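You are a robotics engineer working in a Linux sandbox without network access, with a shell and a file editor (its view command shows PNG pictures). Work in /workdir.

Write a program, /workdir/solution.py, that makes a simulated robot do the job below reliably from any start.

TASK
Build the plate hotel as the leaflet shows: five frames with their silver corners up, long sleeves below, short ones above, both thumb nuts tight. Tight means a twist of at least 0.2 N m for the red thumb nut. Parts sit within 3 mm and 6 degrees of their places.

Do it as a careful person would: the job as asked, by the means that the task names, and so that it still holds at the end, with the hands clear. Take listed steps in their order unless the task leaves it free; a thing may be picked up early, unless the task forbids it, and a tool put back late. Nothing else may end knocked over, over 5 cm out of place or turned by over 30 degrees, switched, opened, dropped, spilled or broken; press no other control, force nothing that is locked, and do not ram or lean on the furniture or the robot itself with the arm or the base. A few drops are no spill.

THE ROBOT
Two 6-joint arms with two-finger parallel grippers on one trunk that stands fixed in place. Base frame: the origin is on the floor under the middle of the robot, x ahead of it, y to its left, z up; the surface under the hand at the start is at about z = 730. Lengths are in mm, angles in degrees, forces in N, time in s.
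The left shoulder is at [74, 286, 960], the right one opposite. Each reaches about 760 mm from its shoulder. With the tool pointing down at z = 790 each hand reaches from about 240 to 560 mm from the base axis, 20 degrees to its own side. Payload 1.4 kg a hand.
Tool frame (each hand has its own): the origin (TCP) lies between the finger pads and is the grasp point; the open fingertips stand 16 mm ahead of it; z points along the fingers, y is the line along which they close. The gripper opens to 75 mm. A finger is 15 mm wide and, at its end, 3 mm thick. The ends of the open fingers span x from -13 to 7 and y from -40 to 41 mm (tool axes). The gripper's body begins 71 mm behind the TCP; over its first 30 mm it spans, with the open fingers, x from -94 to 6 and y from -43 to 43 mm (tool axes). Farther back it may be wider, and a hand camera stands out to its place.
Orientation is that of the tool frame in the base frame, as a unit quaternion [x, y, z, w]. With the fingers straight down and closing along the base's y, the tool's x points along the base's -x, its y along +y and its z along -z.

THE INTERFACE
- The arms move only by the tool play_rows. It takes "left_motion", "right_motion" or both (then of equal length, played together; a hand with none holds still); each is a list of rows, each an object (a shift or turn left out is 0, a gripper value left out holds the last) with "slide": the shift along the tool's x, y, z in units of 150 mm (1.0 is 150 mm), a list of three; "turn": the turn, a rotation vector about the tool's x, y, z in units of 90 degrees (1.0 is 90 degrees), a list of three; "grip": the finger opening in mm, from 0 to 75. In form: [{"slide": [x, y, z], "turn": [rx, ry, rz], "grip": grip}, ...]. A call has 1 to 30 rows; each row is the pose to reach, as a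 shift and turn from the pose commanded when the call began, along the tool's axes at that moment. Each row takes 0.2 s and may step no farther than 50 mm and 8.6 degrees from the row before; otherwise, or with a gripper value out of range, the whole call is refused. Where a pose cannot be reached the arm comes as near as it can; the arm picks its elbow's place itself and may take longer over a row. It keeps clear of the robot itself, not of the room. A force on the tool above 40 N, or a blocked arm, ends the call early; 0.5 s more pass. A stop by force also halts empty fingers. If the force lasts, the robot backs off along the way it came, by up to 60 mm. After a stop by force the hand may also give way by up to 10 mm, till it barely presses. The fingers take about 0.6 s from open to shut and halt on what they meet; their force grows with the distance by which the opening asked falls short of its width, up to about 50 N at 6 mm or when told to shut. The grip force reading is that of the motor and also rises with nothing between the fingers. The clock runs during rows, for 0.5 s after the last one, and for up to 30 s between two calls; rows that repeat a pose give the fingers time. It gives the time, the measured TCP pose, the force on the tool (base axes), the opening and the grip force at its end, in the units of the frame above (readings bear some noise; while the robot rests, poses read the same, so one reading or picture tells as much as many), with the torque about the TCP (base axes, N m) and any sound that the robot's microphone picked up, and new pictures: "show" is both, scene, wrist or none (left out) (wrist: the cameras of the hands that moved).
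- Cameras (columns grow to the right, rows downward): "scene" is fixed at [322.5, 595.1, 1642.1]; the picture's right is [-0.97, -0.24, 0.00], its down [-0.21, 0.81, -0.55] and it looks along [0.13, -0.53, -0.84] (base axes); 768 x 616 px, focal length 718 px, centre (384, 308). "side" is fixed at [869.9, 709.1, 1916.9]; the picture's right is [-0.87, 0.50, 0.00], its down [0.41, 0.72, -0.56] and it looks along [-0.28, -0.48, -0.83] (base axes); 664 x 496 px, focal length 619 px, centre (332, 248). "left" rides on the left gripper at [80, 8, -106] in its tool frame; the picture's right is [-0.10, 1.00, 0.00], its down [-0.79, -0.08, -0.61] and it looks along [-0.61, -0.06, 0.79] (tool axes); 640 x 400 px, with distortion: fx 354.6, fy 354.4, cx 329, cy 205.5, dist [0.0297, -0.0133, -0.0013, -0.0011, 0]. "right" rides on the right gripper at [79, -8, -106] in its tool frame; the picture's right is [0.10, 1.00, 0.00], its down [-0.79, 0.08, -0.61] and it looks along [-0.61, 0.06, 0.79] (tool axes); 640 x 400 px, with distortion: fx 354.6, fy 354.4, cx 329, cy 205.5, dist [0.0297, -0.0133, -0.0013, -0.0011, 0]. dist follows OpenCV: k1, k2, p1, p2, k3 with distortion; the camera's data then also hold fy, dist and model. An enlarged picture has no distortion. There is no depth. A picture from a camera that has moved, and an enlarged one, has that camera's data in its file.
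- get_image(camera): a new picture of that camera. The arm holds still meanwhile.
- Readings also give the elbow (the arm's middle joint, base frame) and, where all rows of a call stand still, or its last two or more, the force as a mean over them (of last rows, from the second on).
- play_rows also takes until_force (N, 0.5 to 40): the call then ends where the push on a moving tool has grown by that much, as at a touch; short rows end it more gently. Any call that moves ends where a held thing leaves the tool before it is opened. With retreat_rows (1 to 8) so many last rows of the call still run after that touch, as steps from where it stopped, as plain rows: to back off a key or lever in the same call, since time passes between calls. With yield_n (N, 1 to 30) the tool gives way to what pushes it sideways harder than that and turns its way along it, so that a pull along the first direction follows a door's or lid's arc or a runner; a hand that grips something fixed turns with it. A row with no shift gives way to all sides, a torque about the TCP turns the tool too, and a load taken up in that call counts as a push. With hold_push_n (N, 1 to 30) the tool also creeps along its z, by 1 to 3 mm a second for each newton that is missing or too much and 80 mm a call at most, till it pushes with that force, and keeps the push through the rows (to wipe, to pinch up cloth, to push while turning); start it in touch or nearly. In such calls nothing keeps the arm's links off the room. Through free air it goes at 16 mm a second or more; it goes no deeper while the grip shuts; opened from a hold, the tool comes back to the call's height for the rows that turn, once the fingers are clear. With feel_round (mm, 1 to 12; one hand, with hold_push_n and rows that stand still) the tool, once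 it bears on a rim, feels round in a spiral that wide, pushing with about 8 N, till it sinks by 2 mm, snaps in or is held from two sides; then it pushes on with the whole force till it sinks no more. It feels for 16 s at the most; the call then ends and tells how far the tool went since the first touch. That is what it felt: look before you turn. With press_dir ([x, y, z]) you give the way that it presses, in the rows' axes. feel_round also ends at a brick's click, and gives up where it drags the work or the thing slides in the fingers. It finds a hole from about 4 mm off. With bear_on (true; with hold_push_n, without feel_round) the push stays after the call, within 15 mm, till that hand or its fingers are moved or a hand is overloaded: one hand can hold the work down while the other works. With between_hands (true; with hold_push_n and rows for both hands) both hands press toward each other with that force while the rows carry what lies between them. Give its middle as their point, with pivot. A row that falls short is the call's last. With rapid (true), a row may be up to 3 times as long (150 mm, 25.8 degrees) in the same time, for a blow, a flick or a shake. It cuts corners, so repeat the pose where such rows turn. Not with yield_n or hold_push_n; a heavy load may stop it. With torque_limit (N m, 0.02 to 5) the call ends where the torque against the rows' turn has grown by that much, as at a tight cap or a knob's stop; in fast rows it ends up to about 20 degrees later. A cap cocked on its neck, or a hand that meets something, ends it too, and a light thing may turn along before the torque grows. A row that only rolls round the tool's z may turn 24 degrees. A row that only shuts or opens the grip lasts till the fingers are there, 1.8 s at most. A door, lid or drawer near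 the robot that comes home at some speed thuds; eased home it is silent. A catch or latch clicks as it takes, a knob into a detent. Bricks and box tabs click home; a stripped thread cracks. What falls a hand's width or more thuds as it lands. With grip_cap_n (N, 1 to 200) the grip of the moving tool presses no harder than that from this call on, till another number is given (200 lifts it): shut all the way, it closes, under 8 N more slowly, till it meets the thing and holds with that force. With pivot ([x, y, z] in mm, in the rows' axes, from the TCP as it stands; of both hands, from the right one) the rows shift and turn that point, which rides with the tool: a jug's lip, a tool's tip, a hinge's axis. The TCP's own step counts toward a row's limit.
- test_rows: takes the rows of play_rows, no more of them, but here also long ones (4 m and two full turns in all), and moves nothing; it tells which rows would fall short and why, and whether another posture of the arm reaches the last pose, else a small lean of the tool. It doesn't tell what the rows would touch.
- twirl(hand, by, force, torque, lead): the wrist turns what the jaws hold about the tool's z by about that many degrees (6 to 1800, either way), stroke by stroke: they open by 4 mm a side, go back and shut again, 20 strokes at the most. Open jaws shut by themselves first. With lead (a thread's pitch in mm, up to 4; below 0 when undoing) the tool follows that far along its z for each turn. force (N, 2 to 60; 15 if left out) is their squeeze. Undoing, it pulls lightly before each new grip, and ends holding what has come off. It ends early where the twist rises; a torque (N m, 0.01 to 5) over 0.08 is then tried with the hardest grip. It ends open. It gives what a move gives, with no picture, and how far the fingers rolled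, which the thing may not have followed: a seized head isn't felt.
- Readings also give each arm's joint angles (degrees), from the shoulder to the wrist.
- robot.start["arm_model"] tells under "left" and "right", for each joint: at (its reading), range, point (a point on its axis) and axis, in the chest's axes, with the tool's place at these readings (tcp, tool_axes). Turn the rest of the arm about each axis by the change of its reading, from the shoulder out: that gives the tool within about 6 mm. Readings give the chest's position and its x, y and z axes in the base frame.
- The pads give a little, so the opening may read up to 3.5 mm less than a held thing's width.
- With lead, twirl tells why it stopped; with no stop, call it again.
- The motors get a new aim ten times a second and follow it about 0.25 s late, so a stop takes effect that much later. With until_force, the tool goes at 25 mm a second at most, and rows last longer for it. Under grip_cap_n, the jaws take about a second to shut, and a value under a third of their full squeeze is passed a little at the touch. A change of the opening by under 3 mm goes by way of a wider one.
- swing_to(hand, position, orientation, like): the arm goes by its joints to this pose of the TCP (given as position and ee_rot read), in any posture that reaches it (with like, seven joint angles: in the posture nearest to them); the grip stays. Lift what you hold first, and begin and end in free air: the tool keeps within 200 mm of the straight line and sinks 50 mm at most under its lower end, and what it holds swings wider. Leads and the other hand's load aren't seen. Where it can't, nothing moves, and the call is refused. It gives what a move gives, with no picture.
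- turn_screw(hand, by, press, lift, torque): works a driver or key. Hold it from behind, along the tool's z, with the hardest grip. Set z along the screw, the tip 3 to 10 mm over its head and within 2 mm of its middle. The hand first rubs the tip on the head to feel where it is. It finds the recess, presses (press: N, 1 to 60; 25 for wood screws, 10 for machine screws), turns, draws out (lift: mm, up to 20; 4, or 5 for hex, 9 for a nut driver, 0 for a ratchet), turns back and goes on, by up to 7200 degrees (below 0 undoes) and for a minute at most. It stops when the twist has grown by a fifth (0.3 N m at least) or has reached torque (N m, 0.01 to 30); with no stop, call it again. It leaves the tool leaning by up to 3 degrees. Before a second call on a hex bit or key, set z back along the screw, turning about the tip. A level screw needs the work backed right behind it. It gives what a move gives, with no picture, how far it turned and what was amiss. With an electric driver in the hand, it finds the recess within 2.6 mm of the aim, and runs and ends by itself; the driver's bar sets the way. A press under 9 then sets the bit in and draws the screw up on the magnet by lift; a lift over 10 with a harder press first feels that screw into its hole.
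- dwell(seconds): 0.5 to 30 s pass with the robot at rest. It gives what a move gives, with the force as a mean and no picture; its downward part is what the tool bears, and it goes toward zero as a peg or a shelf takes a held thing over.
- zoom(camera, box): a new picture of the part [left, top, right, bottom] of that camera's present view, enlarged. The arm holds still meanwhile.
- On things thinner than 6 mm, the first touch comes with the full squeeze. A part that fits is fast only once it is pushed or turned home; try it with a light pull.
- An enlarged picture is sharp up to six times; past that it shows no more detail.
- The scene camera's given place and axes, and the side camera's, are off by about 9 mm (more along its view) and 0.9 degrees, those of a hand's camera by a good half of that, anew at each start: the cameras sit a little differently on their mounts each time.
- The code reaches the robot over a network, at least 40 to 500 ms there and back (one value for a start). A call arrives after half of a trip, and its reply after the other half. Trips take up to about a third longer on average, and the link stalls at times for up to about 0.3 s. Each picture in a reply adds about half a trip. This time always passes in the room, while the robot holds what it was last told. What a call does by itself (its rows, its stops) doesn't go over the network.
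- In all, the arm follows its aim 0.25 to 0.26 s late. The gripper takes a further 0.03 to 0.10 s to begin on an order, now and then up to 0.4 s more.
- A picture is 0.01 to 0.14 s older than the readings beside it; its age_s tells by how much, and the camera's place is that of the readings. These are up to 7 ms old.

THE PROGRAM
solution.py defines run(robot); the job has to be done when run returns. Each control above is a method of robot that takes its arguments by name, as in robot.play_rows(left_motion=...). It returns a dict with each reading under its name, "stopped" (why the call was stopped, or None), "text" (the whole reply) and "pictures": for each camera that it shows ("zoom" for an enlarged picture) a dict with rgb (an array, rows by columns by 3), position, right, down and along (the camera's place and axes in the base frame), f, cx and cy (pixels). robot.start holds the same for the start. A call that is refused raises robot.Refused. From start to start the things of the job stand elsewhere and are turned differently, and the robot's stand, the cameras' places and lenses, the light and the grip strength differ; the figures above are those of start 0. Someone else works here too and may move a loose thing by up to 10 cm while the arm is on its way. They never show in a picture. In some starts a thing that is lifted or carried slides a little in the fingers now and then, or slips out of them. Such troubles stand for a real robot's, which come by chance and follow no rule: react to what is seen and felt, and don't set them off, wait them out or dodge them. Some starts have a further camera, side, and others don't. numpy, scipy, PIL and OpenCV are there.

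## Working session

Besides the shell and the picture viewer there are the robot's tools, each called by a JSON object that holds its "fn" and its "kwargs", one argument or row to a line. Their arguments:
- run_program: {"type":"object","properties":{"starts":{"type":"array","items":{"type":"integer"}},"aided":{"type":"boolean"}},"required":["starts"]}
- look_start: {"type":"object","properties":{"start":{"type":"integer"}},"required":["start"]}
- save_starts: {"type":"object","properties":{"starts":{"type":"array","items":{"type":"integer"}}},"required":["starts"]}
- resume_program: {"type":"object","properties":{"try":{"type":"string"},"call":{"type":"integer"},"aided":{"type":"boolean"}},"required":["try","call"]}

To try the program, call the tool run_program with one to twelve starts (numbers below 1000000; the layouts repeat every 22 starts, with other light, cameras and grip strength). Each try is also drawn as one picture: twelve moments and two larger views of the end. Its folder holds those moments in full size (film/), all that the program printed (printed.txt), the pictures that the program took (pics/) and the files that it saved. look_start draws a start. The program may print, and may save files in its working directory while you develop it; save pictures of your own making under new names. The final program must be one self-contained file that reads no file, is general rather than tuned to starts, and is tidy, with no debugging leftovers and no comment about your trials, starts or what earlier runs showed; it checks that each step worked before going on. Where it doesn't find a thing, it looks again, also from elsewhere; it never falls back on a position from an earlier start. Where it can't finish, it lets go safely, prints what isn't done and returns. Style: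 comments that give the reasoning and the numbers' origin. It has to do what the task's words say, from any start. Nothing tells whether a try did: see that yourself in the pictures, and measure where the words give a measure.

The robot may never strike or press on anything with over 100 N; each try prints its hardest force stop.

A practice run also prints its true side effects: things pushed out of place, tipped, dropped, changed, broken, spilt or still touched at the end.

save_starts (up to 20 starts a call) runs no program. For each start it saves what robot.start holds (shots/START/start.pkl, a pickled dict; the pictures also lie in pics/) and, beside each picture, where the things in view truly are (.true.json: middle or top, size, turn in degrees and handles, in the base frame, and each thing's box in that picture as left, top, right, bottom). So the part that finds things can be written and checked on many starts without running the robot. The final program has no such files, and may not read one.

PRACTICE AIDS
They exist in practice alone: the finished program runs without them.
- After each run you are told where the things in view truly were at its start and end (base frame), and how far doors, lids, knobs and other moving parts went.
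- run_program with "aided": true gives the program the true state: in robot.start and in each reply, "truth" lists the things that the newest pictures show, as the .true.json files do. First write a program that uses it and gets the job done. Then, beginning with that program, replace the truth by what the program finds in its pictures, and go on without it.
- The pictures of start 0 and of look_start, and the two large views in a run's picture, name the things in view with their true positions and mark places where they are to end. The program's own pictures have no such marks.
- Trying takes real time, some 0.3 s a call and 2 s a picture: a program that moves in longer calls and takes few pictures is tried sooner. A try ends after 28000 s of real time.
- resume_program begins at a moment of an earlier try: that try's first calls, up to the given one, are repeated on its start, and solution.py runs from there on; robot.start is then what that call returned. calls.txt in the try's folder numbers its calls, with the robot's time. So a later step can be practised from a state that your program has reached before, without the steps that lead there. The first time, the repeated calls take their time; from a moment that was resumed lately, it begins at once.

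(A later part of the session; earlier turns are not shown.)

{"fn": "run_program", "kwargs": {
  "starts": [1014,1015,1016,1019,1020,1025,1027,1031,1032,1033,102,146],
  "aided": true
}}

```text
start 1014: the program ran to its end; ended at 1872 s after 890 calls; force stops 0; side effects: none; picture: runs/034_start1014/film.png
truly, at the start (base frame, mm): hotel base middle [523.0, 40.0, 837.0], turned -87.0 degrees; plate frame middle [661.0, 323.0, 739.0], turned -94.0 degrees; long sleeve middle [416.0, -181.0, 750.0], turned 7.0 degrees; long sleeve middle [388.0, -136.0, 750.0], turned 177.0 degrees; plate frame middle [605.0, -234.0, 739.0], turned 82.0 degrees; long sleeve middle [677.0, -5.0, 750.0], turned 51.0 degrees; long sleeve middle [370.0, -182.0, 750.0], turned 132.0 degrees; plate frame middle [533.0, 345.0, 739.0], turned 89.0 degrees; short sleeve middle [434.0, -29.0, 748.0], turned 52.0 degrees; short sleeve middle [413.0, 51.0, 748.0], turned -85.0 degrees; plate frame middle [427.0, -317.0, 739.0], turned 48.0 degrees; short sleeve middle [623.0, 124.0, 742.0], turned 51.0 degrees; short sleeve middle [678.0, 59.0, 742.0], turned 77.0 degrees; plate frame middle [385.0, 305.0, 739.0], turned -115.0 degrees; red thumb nut middle [437.0, -130.0, 738.0], turned 146.0 degrees; red thumb nut middle [301.0, -4.0, 738.0], turned -161.0 degrees
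truly, at the end (base frame, mm): hotel base middle [523.0, 40.0, 837.0], turned -87.0 degrees; plate frame middle [522.0, 40.0, 929.0], turned -87.0 degrees; long sleeve middle [528.0, -44.0, 776.0], turned 18.0 degrees; long sleeve middle [518.0, 124.0, 828.0], turned -151.0 degrees; plate frame middle [523.0, 40.0, 893.0], turned 93.0 degrees; long sleeve middle [518.0, 124.0, 776.0], turned 119.0 degrees; long sleeve middle [527.0, -44.0, 828.0], turned 140.0 degrees; plate frame middle [523.0, 40.0, 805.0], turned 93.0 degrees; short sleeve middle [528.0, -43.0, 908.0], turned 30.0 degrees; short sleeve middle [518.0, 124.0, 908.0], turned -87.0 degrees; plate frame middle [523.0, 41.0, 857.0], turned 93.0 degrees; short sleeve middle [518.0, 124.0, 872.0], turned 48.0 degrees; short sleeve middle [528.0, -44.0, 872.0], turned 93.0 degrees; plate frame middle [523.0, 40.0, 753.0], turned -86.0 degrees; red thumb nut middle [528.0, -44.0, 940.0], turned 130.0 degrees; red thumb nut middle [518.0, 124.0, 940.0], turned -136.0 degrees
The plate hotel is built and both thumb nuts are tight.
stack 15 tight {'left', 'right'} t 1872.3

start 1015: the program ran to its end; ended at 1638 s after 865 calls; force stops 0; side effects: none; picture: runs/034_start1015/film.png
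truly, at the start (base frame, mm): hotel base middle [496.0, -67.0, 837.0], turned -87.0 degrees; plate frame middle [593.0, 267.0, 739.0], turned 77.0 degrees; long sleeve middle [371.0, -167.0, 756.0], turned 71.0 degrees; long sleeve middle [647.0, -97.0, 750.0], turned -158.0 degrees; plate frame middle [747.0, -194.0, 739.0], turned -1.0 degrees; long sleeve middle [417.0, 70.0, 750.0], turned 19.0 degrees; long sleeve middle [358.0, -22.0, 756.0], turned -100.0 degrees; plate frame middle [456.0, 199.0, 739.0], turned -89.0 degrees; short sleeve middle [341.0, -302.0, 742.0], turned 128.0 degrees; short sleeve middle [537.0, 103.0, 742.0], turned -43.0 degrees; plate frame middle [481.0, -382.0, 739.0], turned 174.0 degrees; short sleeve middle [281.0, -184.0, 742.0], turned -60.0 degrees; short sleeve middle [287.0, -286.0, 742.0], turned 108.0 degrees; plate frame middle [320.0, 197.0, 739.0], turned -104.0 degrees; red thumb nut middle [472.0, -225.0, 738.0], turned 82.0 degrees; red thumb nut middle [488.0, -274.0, 738.0], turned -92.0 degrees
truly, at the end (base frame, mm): hotel base middle [496.0, -67.0, 837.0], turned -87.0 degrees; plate frame middle [496.0, -68.0, 857.0], turned 93.0 degrees; long sleeve middle [499.0, -150.0, 776.0], turned 66.0 degrees; long sleeve middle [492.0, 17.0, 776.0], turned -154.0 degrees; plate frame middle [496.0, -67.0, 929.0], turned -87.0 degrees; long sleeve middle [491.0, 17.0, 828.0], turned 19.0 degrees; long sleeve middle [499.0, -150.0, 828.0], turned -125.0 degrees; plate frame middle [496.0, -67.0, 753.0], turned -87.0 degrees; short sleeve middle [500.0, -150.0, 872.0], turned -168.0 degrees; short sleeve middle [492.0, 17.0, 872.0], turned -56.0 degrees; plate frame middle [496.0, -67.0, 805.0], turned -88.0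 degrees; short sleeve middle [492.0, 17.0, 908.0], turned -28.0 degrees; short sleeve middle [499.0, -151.0, 908.0], turned -160.0 degrees; plate frame middle [496.0, -68.0, 893.0], turned -87.0 degrees; red thumb nut middle [499.0, -151.0, 939.0], turned 52.0 degrees; red thumb nut middle [492.0, 17.0, 939.0], turned -102.0 degrees
truly, parts that move: spray bottle trigger turns from 0 (shut) to 20 (open) degrees: -0 at the start, -0 to -0 on the way, -0 at the end
The plate hotel is built and both thumb nuts are tight.
stack 15 tight {'right', 'left'} t 1638.0

start 1016: the program ran to its end; ended at 2466 s after 1019 calls; force stops 0; side effects: none; picture: runs/034_start1016/film.png
truly, at the start (base frame, mm): hotel base middle [602.0, -1.0, 837.0], turned -86.0 degrees; plate frame middle [676.0, 243.0, 739.0], turned -90.0 degrees; long sleeve middle [751.0, -75.0, 750.0], turned -103.0 degrees; long sleeve middle [430.0, -89.0, 756.0], turned 31.0 degrees; plate frame middle [757.0, -284.0, 739.0], turned -18.0 degrees; long sleeve middle [380.0, 93.0, 750.0], turned -137.0 degrees; long sleeve middle [449.0, -155.0, 750.0], turned 46.0 degrees; plate frame middle [561.0, 256.0, 739.0], turned -92.0 degrees; short sleeve middle [457.0, -275.0, 742.0], turned -122.0 degrees; short sleeve middle [385.0, -281.0, 742.0], turned -75.0 degrees; plate frame middle [565.0, -283.0, 739.0], turned -94.0 degrees; short sleeve middle [692.0, 3.0, 742.0], turned 121.0 degrees; short sleeve middle [645.0, -146.0, 742.0], turned -125.0 degrees; plate frame middle [427.0, 279.0, 739.0], turned -83.0 degrees; red thumb nut middle [509.0, -457.0, 738.0], turned -170.0 degrees; red thumb nut middle [406.0, -329.0, 738.0], turned -130.0 degrees
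truly, at the end (base frame, mm): hotel base middle [570.0, -15.0, 837.0], turned -90.0 degrees; plate frame middle [570.0, -15.0, 857.0], turned -90.0 degrees; long sleeve middle [570.0, 69.0, 828.0], turned -85.0 degrees; long sleeve middle [570.0, -99.0, 828.0], turned -8.0 degrees; plate frame middle [570.0, -15.0, 929.0], turned 90.0 degrees; long sleeve middle [569.0, 69.0, 776.0], turned -122.0 degrees; long sleeve middle [570.0, -99.0, 776.0], turned 36.0 degrees; plate frame middle [570.0, -15.0, 893.0], turned -90.0 degrees; short sleeve middle [571.0, -99.0, 872.0], turned -104.0 degrees; short sleeve middle [571.0, -99.0, 908.0], turned -57.0 degrees; plate frame middle [570.0, -15.0, 805.0], turned -90.0 degrees; short sleeve middle [569.0, 68.0, 908.0], turned 126.0 degrees; short sleeve middle [570.0, 68.0, 872.0], turned -73.0 degrees; plate frame middle [569.0, -15.0, 753.0], turned -90.0 degrees; red thumb nut middle [569.0, 69.0, 940.0], turned -79.0 degrees; red thumb nut middle [570.0, -99.0, 940.0], turned -124.0 degrees
truly, parts that move: spray bottle trigger turns from 0 (shut) to 20 (open) degrees: -0 at the start, -0 to -0 on the way, -0 at the end
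The plate hotel is built and both thumb nuts are tight.
stack 15 tight {'right', 'left'} t 2465.3

start 1019: the program ran to its end; ended at 1961 s after 874 calls; force stops 0; side effects: none; picture: runs/034_start1019/film.png
truly, at the start (base frame, mm): hotel base middle [565.0, 26.0, 837.0], turned -79.0 degrees; plate frame middle [646.0, 288.0, 739.0], turned -94.0 degrees; long sleeve middle [379.0, 45.0, 756.0], turned -140.0 degrees; long sleeve middle [315.0, -62.0, 750.0], turned 65.0 degrees; plate frame middle [775.0, -189.0, 739.0], turned 46.0 degrees; long sleeve middle [349.0, -240.0, 750.0], turned 95.0 degrees; long sleeve middle [417.0, 35.0, 756.0], turned 134.0 degrees; plate frame middle [512.0, 277.0, 739.0], turned -95.0 degrees; short sleeve middle [334.0, 107.0, 742.0], turned -162.0 degrees; short sleeve middle [690.0, 31.0, 742.0], turned -65.0 degrees; plate frame middle [464.0, -231.0, 739.0], turned -102.0 degrees; short sleeve middle [368.0, -188.0, 742.0], turned 42.0 degrees; short sleeve middle [327.0, -9.0, 742.0], turned -80.0 degrees; plate frame middle [386.0, 244.0, 739.0], turned -88.0 degrees; red thumb nut middle [492.0, -403.0, 738.0], turned -34.0 degrees; red thumb nut middle [565.0, -328.0, 738.0], turned -172.0 degrees
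truly, at the end (base frame, mm): hotel base middle [522.0, -9.0, 837.0], turned -92.0 degrees; plate frame middle [522.0, -10.0, 893.0], turned -92.0 degrees; long sleeve middle [525.0, 75.0, 828.0], turned -97.0 degrees; long sleeve middle [519.0, -93.0, 828.0], turned 48.0 degrees; plate frame middle [523.0, -9.0, 929.0], turned 88.0 degrees; long sleeve middle [519.0, -94.0, 776.0], turned 93.0 degrees; long sleeve middle [525.0, 75.0, 776.0], turned 129.0 degrees; plate frame middle [522.0, -10.0, 805.0], turned -92.0 degrees; short sleeve middle [525.0, 75.0, 908.0], turned -136.0 degrees; short sleeve middle [525.0, 75.0, 872.0], turned -56.0 degrees; plate frame middle [522.0, -9.0, 857.0], turned -92.0 degrees; short sleeve middle [519.0, -93.0, 872.0], turned 47.0 degrees; short sleeve middle [519.0, -94.0, 908.0], turned -103.0 degrees; plate frame middle [522.0, -9.0, 753.0], turned -92.0 degrees; red thumb nut middle [519.0, -93.0, 940.0], turned -7.0 degrees; red thumb nut middle [525.0, 75.0, 940.0], turned -119.0 degrees
The plate hotel is built and both thumb nuts are tight.
stack 15 tight {'right', 'left'} t 1961.0

start 1020: the program ran to its end; ended at 1734 s after 926 calls; force stops 0; side effects: none; picture: runs/034_start1020/film.png
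truly, at the start (base frame, mm): hotel base middle [590.0, 7.0, 837.0], turned 94.0 degrees; plate frame middle [651.0, 323.0, 739.0], turned -95.0 degrees; long sleeve middle [668.0, 141.0, 750.0], turned 139.0 degrees; long sleeve middle [454.0, -171.0, 750.0], turned -14.0 degrees; plate frame middle [768.0, -211.0, 739.0], turned 69.0 degrees; long sleeve middle [491.0, 25.0, 750.0], turned -36.0 degrees; long sleeve middle [386.0, 160.0, 750.0], turned -164.0 degrees; plate frame middle [511.0, 299.0, 739.0], turned -94.0 degrees; short sleeve middle [325.0, 162.0, 742.0], turned -60.0 degrees; short sleeve middle [354.0, -249.0, 742.0], turned 14.0 degrees; plate frame middle [553.0, -316.0, 739.0], turned 105.0 degrees; short sleeve middle [398.0, -101.0, 742.0], turned 106.0 degrees; short sleeve middle [450.0, -123.0, 742.0], turned -36.0 degrees; plate frame middle [381.0, 300.0, 739.0], turned -85.0 degrees; red thumb nut middle [523.0, 147.0, 738.0], turned -63.0 degrees; red thumb nut middle [405.0, -161.0, 738.0], turned -110.0 degrees
truly, at the end (base frame, mm): hotel base middle [591.0, 7.0, 837.0], turned 94.0 degrees; plate frame middle [591.0, 7.0, 857.0], turned -86.0 degrees; long sleeve middle [584.0, 91.0, 776.0], turned 146.0 degrees; long sleeve middle [597.0, -77.0, 776.0], turned -8.0 degrees; plate frame middle [591.0, 7.0, 929.0], turned 94.0 degrees; long sleeve middle [596.0, -77.0, 828.0], turned -56.0 degrees; long sleeve middle [584.0, 91.0, 828.0], turned -162.0 degrees; plate frame middle [591.0, 7.0, 805.0], turned -86.0 degrees; short sleeve middle [584.0, 91.0, 908.0], turned 55.0 degrees; plate frame middle [591.0, 8.0, 893.0], turned 94.0 degrees; short sleeve middle [597.0, -76.0, 872.0], turned 98.0 degrees; short sleeve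 middle [596.0, -76.0, 908.0], turned -37.0 degrees; plate frame middle [591.0, 8.0, 753.0], turned -86.0 degrees; red thumb nut middle [584.0, 91.0, 940.0], turned -87.0 degrees; red thumb nut middle [597.0, -77.0, 940.0], turned -119.0 degrees; spray bottle middle [600.0, 650.0, 1035.0], turned -20.0 degrees
At 107 s: the frame is not seen on its seat.
At 533 s: the right hand cannot reach so far.
At 551 s: the frame is not where it was.
At 558 s: a frame cannot be fetched.
The plate hotel is built and both thumb nuts are tight.
stack 15 tight {'left', 'right'} t 1734.0

start 1025: the program ran to its end; ended at 1793 s after 898 calls; force stops 0; side effects: none; picture: runs/034_start1025/film.png
truly, at the start (base frame, mm): hotel base middle [595.0, -96.0, 837.0], turned 89.0 degrees; plate frame middle [629.0, 158.0, 739.0], turned -95.0 degrees; long sleeve middle [722.0, -197.0, 750.0], turned -78.0 degrees; long sleeve middle [327.0, -176.0, 750.0], turned 12.0 degrees; plate frame middle [713.0, -353.0, 739.0], turned -153.0 degrees; long sleeve middle [326.0, 6.0, 750.0], turned -82.0 degrees; long sleeve middle [403.0, -232.0, 750.0], turned -59.0 degrees; plate frame middle [498.0, 159.0, 739.0], turned -94.0 degrees; short sleeve middle [490.0, 11.0, 742.0], turned 44.0 degrees; short sleeve middle [344.0, -399.0, 742.0], turned -114.0 degrees; plate frame middle [485.0, -343.0, 739.0], turned 88.0 degrees; short sleeve middle [376.0, -351.0, 742.0], turned 156.0 degrees; short sleeve middle [379.0, 75.0, 742.0], turned -67.0 degrees; plate frame middle [365.0, 212.0, 739.0], turned -91.0 degrees; red thumb nut middle [338.0, -42.0, 738.0], turned 23.0 degrees; red thumb nut middle [402.0, -292.0, 738.0], turned -168.0 degrees
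truly, at the end (base frame, mm): hotel base middle [524.0, -68.0, 837.0], turned 90.0 degrees; plate frame middle [525.0, -68.0, 893.0], turned -90.0 degrees; long sleeve middle [524.0, -152.0, 776.0], turned -71.0 degrees; long sleeve middle [524.0, 16.0, 828.0], turned 42.0 degrees; plate frame middle [525.0, -68.0, 929.0], turned -90.0 degrees; long sleeve middle [524.0, 16.0, 776.0], turned -66.0 degrees; long sleeve middle [524.0, -152.0, 828.0], turned -55.0 degrees; plate frame middle [525.0, -68.0, 857.0], turned -90.0 degrees; short sleeve middle [525.0, 16.0, 872.0], turned 43.0 degrees; short sleeve middle [525.0, -152.0, 872.0], turned -80.0 degrees; plate frame middle [524.0, -68.0, 753.0], turned 90.0 degrees; short sleeve middle [525.0, -152.0, 908.0], turned -178.0 degrees; short sleeve middle [524.0, 16.0, 908.0], turned -64.0 degrees; plate frame middle [524.0, -68.0, 805.0], turned -90.0 degrees; red thumb nut middle [524.0, 16.0, 940.0], turned -17.0 degrees; red thumb nut middle [524.0, -152.0, 939.0], turned 165.0 degrees
At 714 s: the right hand cannot reach so far.
The plate hotel is built and both thumb nuts are tight.
stack 15 tight {'right', 'left'} t 1792.7

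start 1027: the program ran to its end; ended at 1895 s after 919 calls; force stops 0; side effects: none; picture: runs/034_start1027/film.png
truly, at the start (base frame, mm): hotel base middle [581.0, 67.0, 837.0], turned 32.0 degrees; plate frame middle [627.0, 291.0, 739.0], turned -88.0 degrees; long sleeve middle [406.0, -247.0, 750.0], turned -3.0 degrees; long sleeve middle [434.0, 42.0, 756.0], turned -53.0 degrees; plate frame middle [764.0, -141.0, 739.0], turned -159.0 degrees; long sleeve middle [395.0, 117.0, 756.0], turned -37.0 degrees; long sleeve middle [354.0, -229.0, 750.0], turned -155.0 degrees; plate frame middle [507.0, 282.0, 739.0], turned -91.0 degrees; short sleeve middle [324.0, -142.0, 742.0], turned -130.0 degrees; short sleeve middle [387.0, -98.0, 742.0], turned 146.0 degrees; plate frame middle [550.0, -243.0, 739.0], turned -91.0 degrees; short sleeve middle [342.0, -53.0, 742.0], turned 35.0 degrees; short sleeve middle [328.0, -9.0, 742.0], turned 146.0 degrees; plate frame middle [382.0, 307.0, 739.0], turned -83.0 degrees; red thumb nut middle [463.0, -107.0, 738.0], turned -154.0 degrees; red thumb nut middle [459.0, -251.0, 738.0], turned 80.0 degrees
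truly, at the end (base frame, mm): hotel base middle [553.0, 11.0, 837.0], turned 84.0 degrees; plate frame middle [554.0, 11.0, 857.0], turned -96.0 degrees; long sleeve middle [545.0, -73.0, 776.0], turned 15.0 degrees; long sleeve middle [561.0, 95.0, 828.0], turned -26.0 degrees; plate frame middle [554.0, 11.0, 929.0], turned -96.0 degrees; long sleeve middle [561.0, 94.0, 776.0], turned -50.0 degrees; long sleeve middle [545.0, -72.0, 828.0], turned -144.0 degrees; plate frame middle [554.0, 11.0, 893.0], turned -96.0 degrees; short sleeve middle [545.0, -72.0, 908.0], turned -150.0 degrees; short sleeve middle [561.0, 95.0, 908.0], turned -170.0 degrees; plate frame middle [553.0, 12.0, 805.0], turned -96.0 degrees; short sleeve middle [545.0, -72.0, 872.0], turned 34.0 degrees; short sleeve middle [562.0, 94.0, 872.0], turned 171.0 degrees; plate frame middle [553.0, 10.0, 753.0], turned -96.0 degrees; red thumb nut middle [561.0, 94.0, 940.0], turned 176.0 degrees; red thumb nut middle [545.0, -73.0, 940.0], turned 78.0 degrees
At 270 s: stopped in row 6 (left hand): the held thing left the tool; the commanded pose is now the measured one.
At 631 s: stopped in row 10 (left hand): the held thing left the tool; the commanded pose is now the measured one.
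The plate hotel is built and both thumb nuts are tight.
stack 15 tight {'left', 'right'} t 1894.5

start 1031: the program ran to its end; ended at 1580 s after 807 calls; force stops 0; side effects: none; picture: runs/034_start1031/film.png
truly, at the start (base frame, mm): hotel base middle [590.0, -37.0, 837.0], turned 176.0 degrees; plate frame middle [631.0, 167.0, 739.0], turned -84.0 degrees; long sleeve middle [593.0, -174.0, 750.0], turned 124.0 degrees; long sleeve middle [333.0, -14.0, 750.0], turned 63.0 degrees; plate frame middle [745.0, -332.0, 739.0], turned 58.0 degrees; long sleeve middle [333.0, -223.0, 750.0], turned -126.0 degrees; long sleeve middle [323.0, -181.0, 750.0], turned -91.0 degrees; plate frame middle [508.0, 216.0, 739.0], turned -91.0 degrees; short sleeve middle [408.0, -96.0, 748.0], turned -65.0 degrees; short sleeve middle [688.0, -163.0, 742.0], turned 31.0 degrees; plate frame middle [566.0, -332.0, 739.0], turned -76.0 degrees; short sleeve middle [335.0, -103.0, 742.0], turned 152.0 degrees; short sleeve middle [399.0, -422.0, 742.0], turned 78.0 degrees; plate frame middle [377.0, 165.0, 739.0], turned -99.0 degrees; red thumb nut middle [425.0, -223.0, 738.0], turned -103.0 degrees; red thumb nut middle [380.0, -331.0, 738.0], turned -155.0 degrees
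truly, at the end (base frame, mm): hotel base middle [554.0, -36.0, 837.0], turned 98.0 degrees; plate frame middle [555.0, -35.0, 893.0], turned -82.0 degrees; long sleeve middle [565.0, -119.0, 776.0], turned 99.0 degrees; long sleeve middle [543.0, 48.0, 776.0], turned 88.0 degrees; plate frame middle [555.0, -35.0, 929.0], turned 98.0 degrees; long sleeve middle [565.0, -119.0, 828.0], turned -152.0 degrees; long sleeve middle [543.0, 47.0, 828.0], turned -58.0 degrees; plate frame middle [555.0, -36.0, 857.0], turned -82.0 degrees; short sleeve middle [543.0, 48.0, 908.0], turned -59.0 degrees; short sleeve middle [566.0, -119.0, 908.0], turned 38.0 degrees; plate frame middle [554.0, -36.0, 753.0], turned -82.0 degrees; short sleeve middle [543.0, 48.0, 872.0], turned -180.0 degrees; short sleeve middle [565.0, -119.0, 872.0], turned 118.0 degrees; plate frame middle [555.0, -36.0, 805.0], turned -82.0 degrees; red thumb nut middle [543.0, 47.0, 939.0], turned -121.0 degrees; red thumb nut middle [566.0, -119.0, 940.0], turned -164.0 degrees
The plate hotel is built and both thumb nuts are tight.
stack 15 tight {'right', 'left'} t 1579.6

start 1032: the program ran to its end; ended at 1864 s after 908 calls; force stops 0; side effects: none; picture: runs/034_start1032/film.png
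truly, at the start (base frame, mm): hotel base middle [579.0, -10.0, 837.0], turned -91.0 degrees; plate frame middle [667.0, 232.0, 739.0], turned -90.0 degrees; long sleeve middle [689.0, -20.0, 750.0], turned -44.0 degrees; long sleeve middle [484.0, 79.0, 750.0], turned -178.0 degrees; plate frame middle [720.0, -284.0, 739.0], turned 86.0 degrees; long sleeve middle [378.0, -208.0, 750.0], turned -153.0 degrees; long sleeve middle [360.0, -167.0, 750.0], turned -156.0 degrees; plate frame middle [543.0, 225.0, 739.0], turned -92.0 degrees; short sleeve middle [337.0, 28.0, 742.0], turned -23.0 degrees; short sleeve middle [561.0, -153.0, 742.0], turned 174.0 degrees; plate frame middle [522.0, -290.0, 739.0], turned -82.0 degrees; short sleeve middle [435.0, -405.0, 742.0], turned 1.0 degrees; short sleeve middle [452.0, -145.0, 742.0], turned 11.0 degrees; plate frame middle [393.0, 245.0, 739.0], turned 97.0 degrees; red thumb nut middle [406.0, -286.0, 738.0], turned -170.0 degrees; red thumb nut middle [334.0, -404.0, 738.0], turned 5.0 degrees
truly, at the end (base frame, mm): hotel base middle [579.0, -9.0, 837.0], turned -91.0 degrees; plate frame middle [579.0, -9.0, 893.0], turned -91.0 degrees; long sleeve middle [578.0, -93.0, 776.0], turned -39.0 degrees; long sleeve middle [581.0, 75.0, 776.0], turned -170.0 degrees; plate frame middle [579.0, -9.0, 929.0], turned 89.0 degrees; long sleeve middle [578.0, -94.0, 828.0], turned -165.0 degrees; long sleeve middle [581.0, 75.0, 828.0], turned -125.0 degrees; plate frame middle [580.0, -10.0, 857.0], turned -91.0 degrees; short sleeve middle [581.0, 75.0, 872.0], turned -1.0 degrees; short sleeve middle [577.0, -93.0, 908.0], turned 164.0 degrees; plate frame middle [579.0, -9.0, 805.0], turned -91.0 degrees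; short sleeve middle [578.0, -93.0, 872.0], turned 33.0 degrees; short sleeve middle [580.0, 75.0, 908.0], turned 36.0 degrees; plate frame middle [579.0, -9.0, 753.0], turned 89.0 degrees; red thumb nut middle [581.0, 75.0, 940.0], turned -168.0 degrees; red thumb nut middle [577.0, -93.0, 940.0], turned 61.0 degrees
The plate hotel is built and both thumb nuts are tight.
stack 15 tight {'left', 'right'} t 1863.6

start 1033: the program ran to its end; ended at 1795 s after 918 calls; force stops 0; side effects: none; picture: runs/034_start1033/film.png
truly, at the start (base frame, mm): hotel base middle [455.0, 30.0, 837.0], turned -90.0 degrees; plate frame middle [543.0, 307.0, 739.0], turned -104.0 degrees; long sleeve middle [648.0, 54.0, 750.0], turned -112.0 degrees; long sleeve middle [367.0, 48.0, 750.0], turned 77.0 degrees; plate frame middle [592.0, -205.0, 739.0], turned -16.0 degrees; long sleeve middle [566.0, 25.0, 750.0], turned -27.0 degrees; long sleeve middle [307.0, 49.0, 756.0], turned -53.0 degrees; plate frame middle [399.0, 258.0, 739.0], turned -93.0 degrees; short sleeve middle [237.0, 58.0, 742.0], turned -155.0 degrees; short sleeve middle [344.0, 127.0, 748.0], turned -70.0 degrees; plate frame middle [412.0, -252.0, 739.0], turned -88.0 degrees; short sleeve middle [225.0, -70.0, 742.0], turned -138.0 degrees; short sleeve middle [432.0, -107.0, 742.0], turned 9.0 degrees; plate frame middle [283.0, 286.0, 739.0], turned -91.0 degrees; red thumb nut middle [317.0, -94.0, 738.0], turned 112.0 degrees; red thumb nut middle [319.0, -182.0, 738.0], turned 19.0 degrees
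truly, at the end (base frame, mm): hotel base middle [455.0, 30.0, 837.0], turned -90.0 degrees; plate frame middle [455.0, 30.0, 857.0], turned -90.0 degrees; long sleeve middle [455.0, 114.0, 828.0], turned -101.0 degrees; long sleeve middle [455.0, -54.0, 828.0], turned 46.0 degrees; plate frame middle [455.0, 30.0, 929.0], turned -90.0 degrees; long sleeve middle [455.0, -54.0, 776.0], turned -25.0 degrees; long sleeve middle [455.0, 114.0, 776.0], turned -14.0 degrees; plate frame middle [455.0, 30.0, 753.0], turned -90.0 degrees; short sleeve middle [455.0, -54.0, 872.0], turned 95.0 degrees; short sleeve middle [456.0, 113.0, 908.0], turned 11.0 degrees; plate frame middle [455.0, 30.0, 805.0], turned -90.0 degrees; short sleeve middle [456.0, 114.0, 872.0], turned -13.0 degrees; short sleeve middle [455.0, -54.0, 908.0], turned 6.0 degrees; plate frame middle [456.0, 30.0, 893.0], turned 90.0 degrees; red thumb nut middle [455.0, -54.0, 940.0], turned 51.0 degrees; red thumb nut middle [455.0, 114.0, 940.0], turned 28.0 degrees
The plate hotel is built and both thumb nuts are tight.
stack 15 tight {'left', 'right'} t 1794.7

start 102: the program ran to its end; ended at 86 s after 54 calls; force stops 0; side effects: hotel nut0 is still touched; picture: runs/034_start102/film.png
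truly, at the start (base frame, mm): hotel base middle [598.0, 6.0, 837.0], turned -96.0 degrees; plate frame middle [653.0, 270.0, 739.0], turned -86.0 degrees; long sleeve middle [434.0, -141.0, 750.0], turned 90.0 degrees; long sleeve middle [341.0, -114.0, 750.0], turned 102.0 degrees; plate frame middle [748.0, -245.0, 739.0], turned 138.0 degrees; long sleeve middle [472.0, -100.0, 750.0], turned -168.0 degrees; long sleeve middle [315.0, -5.0, 750.0], turned -70.0 degrees; plate frame middle [517.0, 232.0, 739.0], turned -89.0 degrees; short sleeve middle [326.0, -52.0, 742.0], turned 167.0 degrees; short sleeve middle [345.0, -246.0, 742.0], turned -136.0 degrees; plate frame middle [535.0, -237.0, 739.0], turned -77.0 degrees; short sleeve middle [422.0, -316.0, 742.0], turned 38.0 degrees; short sleeve middle [310.0, 160.0, 742.0], turned 24.0 degrees; plate frame middle [396.0, 297.0, 739.0], turned -85.0 degrees; red thumb nut middle [464.0, 54.0, 738.0], turned -93.0 degrees; red thumb nut middle [555.0, -379.0, 738.0], turned -150.0 degrees
truly, at the end (base frame, mm): hotel base middle [598.0, 6.0, 837.0], turned -96.0 degrees; plate frame middle [653.0, 270.0, 739.0], turned -86.0 degrees; long sleeve middle [434.0, -141.0, 750.0], turned 90.0 degrees; long sleeve middle [341.0, -114.0, 750.0], turned 102.0 degrees; plate frame middle [748.0, -245.0, 739.0], turned 138.0 degrees; long sleeve middle [472.0, -100.0, 750.0], turned -168.0 degrees; long sleeve middle [315.0, -5.0, 750.0], turned -70.0 degrees; plate frame middle [517.0, 232.0, 739.0], turned -89.0 degrees; short sleeve middle [326.0, -52.0, 742.0], turned 167.0 degrees; short sleeve middle [345.0, -246.0, 742.0], turned -136.0 degrees; plate frame middle [535.0, -237.0, 739.0], turned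 -77.0 degrees; short sleeve middle [422.0, -316.0, 742.0], turned 38.0 degrees; short sleeve middle [310.0, 160.0, 742.0], turned 24.0 degrees; plate frame middle [396.0, 297.0, 739.0], turned -85.0 degrees; red thumb nut middle [458.0, 60.0, 790.0], turned -95.0 degrees; red thumb nut middle [555.0, -379.0, 738.0], turned -150.0 degrees
stack 0 tight set() t 86.0

start 146: the program ran to its end; ended at 96 s after 56 calls; force stops 0; side effects: hotel nut0 is still touched; picture: runs/034_start146/film.png
truly, at the start (base frame, mm): hotel base middle [598.0, 6.0, 837.0], turned -96.0 degrees; plate frame middle [653.0, 270.0, 739.0], turned -86.0 degrees; long sleeve middle [434.0, -141.0, 750.0], turned 90.0 degrees; long sleeve middle [341.0, -114.0, 750.0], turned 102.0 degrees; plate frame middle [748.0, -245.0, 739.0], turned 138.0 degrees; long sleeve middle [472.0, -100.0, 750.0], turned -168.0 degrees; long sleeve middle [315.0, -5.0, 750.0], turned -70.0 degrees; plate frame middle [517.0, 232.0, 739.0], turned -89.0 degrees; short sleeve middle [326.0, -52.0, 742.0], turned 167.0 degrees; short sleeve middle [345.0, -246.0, 742.0], turned -136.0 degrees; plate frame middle [535.0, -237.0, 739.0], turned -77.0 degrees; short sleeve middle [422.0, -316.0, 742.0], turned 38.0 degrees; short sleeve middle [310.0, 160.0, 742.0], turned 24.0 degrees; plate frame middle [396.0, 297.0, 739.0], turned -85.0 degrees; red thumb nut middle [464.0, 54.0, 738.0], turned -93.0 degrees; red thumb nut middle [555.0, -379.0, 738.0], turned -150.0 degrees
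truly, at the end (base frame, mm): hotel base middle [598.0, 6.0, 837.0], turned -96.0 degrees; plate frame middle [653.0, 270.0, 739.0], turned -86.0 degrees; long sleeve middle [434.0, -141.0, 750.0], turned 90.0 degrees; long sleeve middle [341.0, -114.0, 750.0], turned 102.0 degrees; plate frame middle [748.0, -245.0, 739.0], turned 138.0 degrees; long sleeve middle [472.0, -100.0, 750.0], turned -168.0 degrees; long sleeve middle [315.0, -5.0, 750.0], turned -70.0 degrees; plate frame middle [517.0, 232.0, 739.0], turned -89.0 degrees; short sleeve middle [326.0, -52.0, 742.0], turned 167.0 degrees; short sleeve middle [345.0, -246.0, 742.0], turned -136.0 degrees; plate frame middle [535.0, -237.0, 739.0], turned -77.0 degrees; short sleeve middle [422.0, -316.0, 742.0], turned 38.0 degrees; short sleeve middle [310.0, 160.0, 742.0], turned 24.0 degrees; plate frame middle [396.0, 297.0, 739.0], turned -85.0 degrees; red thumb nut middle [459.0, 58.0, 789.0], turned -94.0 degrees; red thumb nut middle [555.0, -379.0, 738.0], turned -150.0 degrees
At 62 s: the thumb nut is not seen in the hand.
stack 0 tight set() t 95.6
```

```bash
cd /workdir; grep -h HOOK runs/034_start102/say.txt runs/034_start146/say.txt; echo; grep -v "pic " runs/034_start1020/say.txt | awk '$1>60 && $1<135' | cut -c1-220; echo ...; grep -v "pic " runs/034_start1020/say.txt | awk '$1>500 && $1<600' | cut -c1-220; echo ...;  grep -v "pic " runs/034_start1025/say.txt | awk '$1>690 && $1<740' | cut -c1-220
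```

```text
  68.2 HOOK leaning True [449.03  70.15 734.25] tilt 30.12 [([461.0, 58.0, 741.0], 30)]
  86.0 HOOK held True [445.84  73.08 784.16] tilt 31.04 [([458.0, 60.0, 790.0], 31)]
  95.6 HOOK held True [448.44  70.71 780.42] tilt 26.15 [([459.0, 58.0, 789.0], 24)]

  60.5   shut 46.1 57.0
  75.2    trim [-8.14  4.56  3.53 -2.61  4.71  2.45] [0.34 0.89 1.89]
  78.1    trim [-2.98  2.14 -2.2  -2.5   2.12 -5.82] [1.21 0.52 0.16]
  79.3    trim [-1.99  1.67 -1.59 -1.57  1.66 -4.84] [1.1  0.27 0.14]
  80.4    trim [-1.9   1.2  -1.61 -1.68  1.18 -4.57] [1.   0.27 0.07]
  81.8    trim [-0.54  0.71 -0.62 -0.24  0.7  -3.11] [ 0.85 -0.07  0.1 ]
  81.8   left 0.97 moved 9.48
  81.8    trim [-0.46  0.51 -1.5   0.11  0.52 -4.13] [ 0.9  -0.01  0.19]
  83.3    trim [-1.07  0.92 -0.54 -0.58  0.91 -3.29] [0.94 0.   0.17]
  84.1    trim [-1.24  0.89 -0.95 -0.78  0.88 -3.75] [0.95 0.08 0.16]
  85.1    trim [-0.61  0.51 -0.91 -0.18  0.51 -3.68] [0.94 0.05 0.15]
  85.9    trim [-1.45  0.66 -1.54 -0.62  0.68 -3.95] [0.81 0.16 0.28]
  85.9   left 1.63 moved 1.01
  85.9    trim [-1.95  0.99 -2.23 -0.6   1.02 -4.63] [0.81 0.37 0.46]
  87.7    trim [-1.76  1.43  0.02 -1.73  1.4  -3.32] [1.13 0.18 0.01]
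  89.1    trim [-0.12  0.55  1.53 -0.41  0.51 -1.28] [ 0.97 -0.25 -0.09]
  89.1   left 0.7 moved 4.2
  90.9    sank [ 0.67 -0.78 -3.08  1.03 -0.76 -1.48] [ 0.01  2.7   0.08  0.14  0.04 -0.01]
  93.6    sank [ -0.78  -0.74 -15.69   0.36  -0.68 -15.23] [0.05 1.99 0.98 2.53 0.65 0.28]
  93.6    sank [ -0.78  -0.74 -15.69   0.36  -0.68 -15.23] [0.05 1.99 0.98 2.53 0.65 0.28]
  93.6    sank [ -0.78  -0.74 -15.69   0.36  -0.68 -15.23] [0.05 1.99 0.98 2.53 0.65 0.28]
  93.6   sunk [ -0.78  -0.74 -15.69   0.36  -0.68 -15.23] [0.05 1.99 0.98 2.53 0.65 0.28]
  96.6   down to 99.45 seat 14 100.89 [ 0.05 -0.18  0.63 -0.57 -0.07  0.17]
  97.6   TEXT  [[1.0, 0.0, 0.0], [0.0, 1.0, 0.0], [0.0, 0.0, 1.0]] | heard: thud
 102.8   found at 14.5 14 False
 106.6   found at 14.5 14 False
 106.6 MISHAP the frame is not seen on its seat
 106.6 STATE 69 0 False
 116.0 STATE 73 0 True
 127.6   found at 13.93 14 True
 127.6 STATE 82 1 True
 127.6 station 0 [583.15  -9.17] 92.39 71.14 best 71.14 stay 71.14 []
 127.6 take long left [664.33 121.4  729.23] cost 7.32 tilt 44.07 width 18.0 pitch 0 thread 36.0
...
 505.6    trim [0.54 1.63 1.31] [-1.01 -0.22  0.16]
 507.3    trim [0.43 0.83 2.34] [-1.2  -0.28 -0.06]
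 508.1    trim [ 0.19 -0.01  1.79] [-1.29 -0.14 -0.23]
 508.1   left 0.41 moved 1.74
 509.7    sank [ -1.17   0.53 -10.66] [ 0.04  1.76 -0.32  0.13 -0.04 -0.07]
 509.7    sank [ -1.17   0.53 -10.66] [ 0.04  1.76 -0.32  0.13 -0.04 -0.07]
 509.7   sunk [ -1.17   0.53 -10.66] [ 0.04  1.76 -0.32  0.13 -0.04 -0.07]
 512.5   down to 130.5 seat 130.0 129.34 [ 0.18 -0.14 -0.05 -0.03  0.19  0.1 ]
 518.1   found at 130.8 130.0 True
 518.1 STATE 334 9 True
 518.1 station 0 [584.22  -9.45] 93.15 74.08 best 74.08 stay 74.08 []
 518.1 take frame right [ 753.52 -233.88  729.9 ] cost 37.03 tilt 45.0 width 47 pitch 0 thread 65.0
 532.7   way up frame 0.85 0.74
 532.7 MISHAP the right hand cannot reach so far
 532.7 STATE 341 9 False
 543.9 STATE 346 9 True
 543.9 station 0 [585.26  -7.47] 93.45 76.8 best 76.8 stay 76.8 []
 543.9 fetch to [ 480. -280.  730.] 90.0 0
 543.9 take frame right [ 538.27 -331.16  730.08] cost 6.64 tilt 34.0 width 47 pitch 0 fetch 65.0
 551.1 MISHAP the frame is not where it was
 551.1 STATE 350 9 False
 557.6 STATE 354 9 True
 557.6 station 0 [585.49  -7.26] 93.23 76.33 best 76.33 stay 76.33 []
 557.6 MISHAP a frame cannot be fetched
 557.6 STATE 355 9 False
 557.6 STATE 357 9 True
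 557.6 station 0 [585.68  -7.21] 93.21 76.47 best 76.47 stay 76.47 []
 557.6 take frame right [ 537.53 -232.36  729.91] cost 9.56 tilt 45.22 width 47 pitch 0 thread 65.0
 566.6   way up frame 0.86 0.7
 570.6    trim [ 1.87 -2.09  1.78] [ 0.08 -0.44 -0.52]
 571.6    trim [0.09 0.55 0.61] [ 0.36 -0.05  0.23]
 573.2   shut 46.4 57.2
 594.4    trim [-7.35 -2.76  2.49 -6.36 -2.69 -0.17] [-0.94  0.66 -0.33]
 597.1    trim [-5.05 -2.82 -4.69 -5.7  -2.78 -9.47] [-1.67  0.87  0.24]
 598.7    trim [-3.59 -2.39 -3.33 -3.92 -2.35 -7.55] [-1.46  0.42  0.12]
...
 691.0    trim [ 0.74 -0.03 -0.57] [-0.68 -0.49  0.05]
 691.0   left 0.75 moved 0.0
 693.9    sank [ -0.53   0.34 -10.52] [ 0.07  1.36  0.29 -0.09  0.21 -0.02]
 693.9    sank [ -0.53   0.34 -10.52] [ 0.07  1.36  0.29 -0.09  0.21 -0.02]
 693.9   sunk [ -0.53   0.34 -10.52] [ 0.07  1.36  0.29 -0.09  0.21 -0.02]
 696.4   down to 166.5 seat 166.0 166.21 [ 0.04 -0.07  0.04 -0.09  0.03 -0.  ]
 701.3   found at 166.91 166.0 True
 701.3 STATE 420 12 True
 701.3 station 0 [546.54 -62.19] 91.0 61.19 best 61.19 stay 61.19 []
 701.3 take frame right [ 736.63 -346.92  729.93] cost 30.91 tilt 50.02 width 47 pitch 0 thread 65.0
 714.5   way up frame 0.84 0.74
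 714.5 MISHAP the right hand cannot reach so far
 714.5 STATE 426 12 False
 724.4 STATE 430 12 True
 724.4 station 0 [548.82 -61.89] 91.38 63.3 best 63.3 stay 63.3 []
 724.4 fetch to [ 480. -380.  730.] 60.0 0
 724.4 take frame right [ 741.78 -345.59  729.41] cost 25.09 tilt 49.22 width 16 pitch 0 fetch 34.0
 731.9   way up frame 0.78 0.64
 736.1    trim [ 0.85 -0.61  1.24] [ 0.06 -0.26  0.18]
 737.2   shut 15.4 52.3
```

```bash
cd /workdir && cat mk.sh; cat dev/m1.py dev/m2.py
```

```text
#!/bin/bash
cd /workdir/dev; for n in "$@"; do cat $n.py; done > ../solution.py; python3 -m py_compile ../solution.py; date
from contextlib import contextmanager
from functools import lru_cache
from itertools import product

import cv2
import numpy as np
from scipy.spatial.transform import Rotation

DEG = np.pi / 180
UP = np.array([0., 0., 1.])
TABLE = 730.


# ---------------------------------------------------------------- poses

def rot(v):
    return cv2.Rodrigues(np.asarray(v, float))[0]


def about(axis, angle):
    """Rotation matrices about a coordinate axis, for any array of angles."""
    c, s = np.cos(angle), np.sin(angle)
    R = np.zeros(np.shape(angle) + (3, 3))
    i, j = (axis + 1) % 3, (axis + 2) % 3
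    R[..., axis, axis] = 1
    R[..., i, i] = R[..., j, j] = c
    R[..., j, i], R[..., i, j] = s, -s
    return R


def pose(p=(0, 0, 0), R=np.eye(3)):
    p = np.asarray(p, float)
    T = np.zeros(np.broadcast_shapes(p.shape[:-1], R.shape[:-2]) + (4, 4))
    T[..., :3, :3], T[..., :3, 3], T[..., 3, 3] = R, p, 1
    return T


def flat(x, y, yaw=0., z=TABLE):
    return pose([x, y, z], about(2, yaw))


def inv(T):
    R = np.swapaxes(T[..., :3, :3], -1, -2)
    return pose(-(R @ T[..., :3, 3:])[..., 0], R)


def apply(T, X):
    return np.asarray(X, float) @ T[:3, :3].T + T[:3, 3]


def twist(x):
    return pose(x[:3], rot(x[3:]))


def untwist(T):
    return np.r_[T[:3, 3], Rotation.from_matrix(T[:3, :3]).as_rotvec()]


def shifted(T, d):
    return pose(d) @ T


def yaw_of(T):
    return np.arctan2(T[1, 0], T[0, 0])


def wrap(a, period=2 * np.pi):
    return (a + period / 2) % period - period / 2


def norm(v):
    return np.linalg.norm(v, axis=-1)


def blend(A, B, n):
    """n poses on the straight way from A (left out) to B."""
    d = untwist(inv(A) @ B)
    return np.array([A @ twist(d * k / n) for k in range(1, n + 1)])


def tool(p, azimuth, tilt, roll=0.):
    """Tool pose at p that points `tilt` off straight down, toward `azimuth`."""
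    return pose(p, about(2, azimuth) @ about(1, -tilt) @ np.diag([-1., 1, -1]) @ about(2, roll))


# ---------------------------------------------------------------- arms

# Link lengths as robot.start["arm_model"] gives them.  The joints are counted alike on both
# arms here, from the posture with the upper arm upright and forearm and hand level.
SIGN = {'left': 1, 'right': -1}
SHOULDER, UPPER, FOREARM, WRIST, HAND = 20., 264., np.array([245.1, 0, 60.1]), 74., np.array([44., 0, 166.4])
STRAIGHT = -np.arctan2(FOREARM[0], FOREARM[2])
LINK_TO_TOOL = np.array([[0, 0, 1], [0, 1, 0], [-1, 0, 0.]])
LOW, HIGH = np.array([-140, -88, -88, -88, -88, -118]) * DEG, np.array([140, 118, 85, 88, 88, 118]) * DEG


def root(side):
    return np.array([60., 300. * SIGN[side], 960.])


def chain(side, q):
    """Tool pose, and the place and axis of each joint, for any array of joint angles."""
    R0 = about(2, q[..., 0])
    R1 = R0 @ about(1, q[..., 1])
    R2 = R1 @ about(1, q[..., 2])
    R3 = R2 @ about(1, q[..., 3])
    R = R3 @ about(2, -q[..., 4]) @ about(0, q[..., 5]) @ LINK_TO_TOOL
    shoulder = root(side) + SHOULDER * R0[..., 0]
    elbow = shoulder + UPPER * R1[..., 2]
    knuckle = elbow + R2 @ FOREARM
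    wrist = knuckle + WRIST * R3[..., 0]
    places = np.stack([0 * wrist + root(side), shoulder, elbow, knuckle, wrist, wrist], -2)
    axes = np.stack([R0[..., 2], R0[..., 1], R0[..., 1], R0[..., 1], -R3[..., 2], R[..., 2]], -2)
    return pose(wrist + R @ HAND, R), places, axes


def fk(side, q):
    return chain(side, q)[0]


def ik(side, T):
    """Joint angles for any array of tool poses, and the room (mm) left at full stretch."""
    w = T[..., :3, 3] - T[..., :3, :3] @ HAND - root(side)
    q0 = np.arctan2(w[..., 1], w[..., 0])
    M = about(2, -q0) @ T[..., :3, :3] @ LINK_TO_TOOL.T
    pitch = np.arctan2(-M[..., 2, 0], M[..., 0, 0])
    r = np.hypot(w[..., 0], w[..., 1]) - SHOULDER - WRIST * np.cos(pitch)
    z = w[..., 2] + WRIST * np.sin(pitch)
    d, fore = np.hypot(r, z), norm(FOREARM)
    q1 = np.arctan2(r, z) - np.arccos(np.clip((d * d + UPPER ** 2 - fore ** 2) / (2 * d * UPPER), -1, 1))
    q2 = STRAIGHT + np.arccos(np.clip((d * d - UPPER ** 2 - fore ** 2) / (2 * UPPER * fore), -1, 1))
    q = [q0, q1, q2, pitch - q1 - q2, -np.arcsin(np.clip(M[..., 1, 0], -1, 1)), np.arctan2(-M[..., 1, 2], M[..., 1, 1])]
    return np.stack(q, -1), UPPER + fore - d


# The joints act like springs behind dry friction.  A load bends each by torque / STIFFNESS (N m per rad);
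# it rests short of its command by FRICTION, and by what the share GEAR_LOSS of its torque would bend it.
STIFFNESS = np.array([80., 80., 80., 10., 10., 10.])
FRICTION, GEAR_LOSS = np.repeat([.27, .57], 3) * DEG, np.repeat([.155, .06], 3)
# The link trails its motor by the play LASH.  Sticking and slipping make a short step err by JUDDER.
LASH, JUDDER = np.array([[.16, .03, .03, .03, .04, .04], [.15, .22, .45, .2, .15, .15]]) * DEG


# A load is a force (N, in the room's axes) on a point of the tool.
NO_LOAD, GRAVITY = (np.zeros(3), np.zeros(3)), -9.81 * UP


class Arm:
    """One arm's readings and command.  Knowing the command lets each joint be led past its friction."""

    def __init__(self, side, reply):
        self.side, self.load = side, NO_LOAD
        self.read(reply)
        self.command, self.astray = self.q, True
        self.way, self.moved = np.zeros(6), np.zeros(6, bool)
        self.play, self.passed = np.zeros(6), self.q

    def read(self, reply):
        side = self.side
        self.read_pose = pose(reply[side + '_position'], Rotation.from_quat(reply[side + '_ee_rot']).as_matrix())
        self.q, self.opening = ik(side, self.read_pose)[0], reply[side + '_opening']

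    def pass_to(self, q):
        """Keep track of how far each joint's play is taken up, from -1 to 1, as it goes on to q without turning back."""
        self.play, self.passed = np.clip(self.play + (q - self.passed) / LASH.max(), -1, 1), q

    def torques(self, q, own=True):
        """The torque on each joint (N m), from the load and from rough masses of the links."""
        T, places, axes = chain(self.side, q)
        forces = [(self.load[0], apply(T, self.load[1]), 6)]
        if own:
            forces += [(m * GRAVITY, places[i:i + 2].mean(0), i + 1) for i, m in ((1, 1.2), (2, 1.), (3, .45), (4, .4))]
            forces += [(.65 * GRAVITY, apply(T, [-40, 0, -85]), 6)]
        return sum((np.cross(p - places, F) * axes).sum(1) * (np.arange(6) < n) for F, p, n in forces) / 1000

    def lead(self, q):
        """The command, less q, at which no joint is pulled either way."""
        return -self.torques(q, own=False) / STIFFNESS

    def friction(self, q):
        return FRICTION + GEAR_LOSS * abs(self.torques(q)) / STIFFNESS

    def lag(self):
        return self.command - self.q - self.lead(self.q)

    def strain(self):
        """How much farther than by friction the joints that have just moved stay behind."""
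        return (self.lag() - self.way * self.friction(self.q)) * self.moved

    def commands(self, path):
        """Commands that take the links along a path; a joint that needn't move keeps its own."""
        at, own, out = self.q - LASH * self.play, self.q + self.lag(), []
        self.moved = np.zeros(6, bool)
        for q in path:
            way = np.sign(q - at)
            go = abs(q - at) > np.where(way == self.way, .03, .2) * DEG
            self.pass_to(np.where(go & self.moved & (way != self.way), at + LASH * self.way, self.passed))
            self.way, at, self.moved = np.where(go, way, self.way), np.where(go, q, at), self.moved | go
            out.append(self.lead(q) + np.where(self.moved, at + self.way * (self.friction(q) + LASH), own))
        return out


def rows_for(side, start, commands, grip):
    first = inv(fk(side, start))
    rows = [untwist(first @ fk(side, c)) for c in commands]
    return [dict(slide=(d[:3] / 150).tolist(), turn=(d[3:] / (90 * DEG)).tolist(), **grip) for d in rows]


def subdivided(tracks, starts):
    """Add commands to tracks of equal length till no row steps farther than allowed."""
    out = {side: [starts[side]] for side in tracks}
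    for step in zip(*tracks.values()):
        gaps = [untwist(inv(fk(side, out[side][-1])) @ fk(side, c)) for side, c in zip(tracks, step)]
        n = int(max(max(norm(d[:3]) / 47, norm(d[3:]) / (8.2 * DEG)) for d in gaps)) + 1
        for side, c in zip(tracks, step):
            out[side] += list(np.linspace(out[side][-1], c, n + 1)[1:])
    return {side: track[1:] for side, track in out.items()}
```

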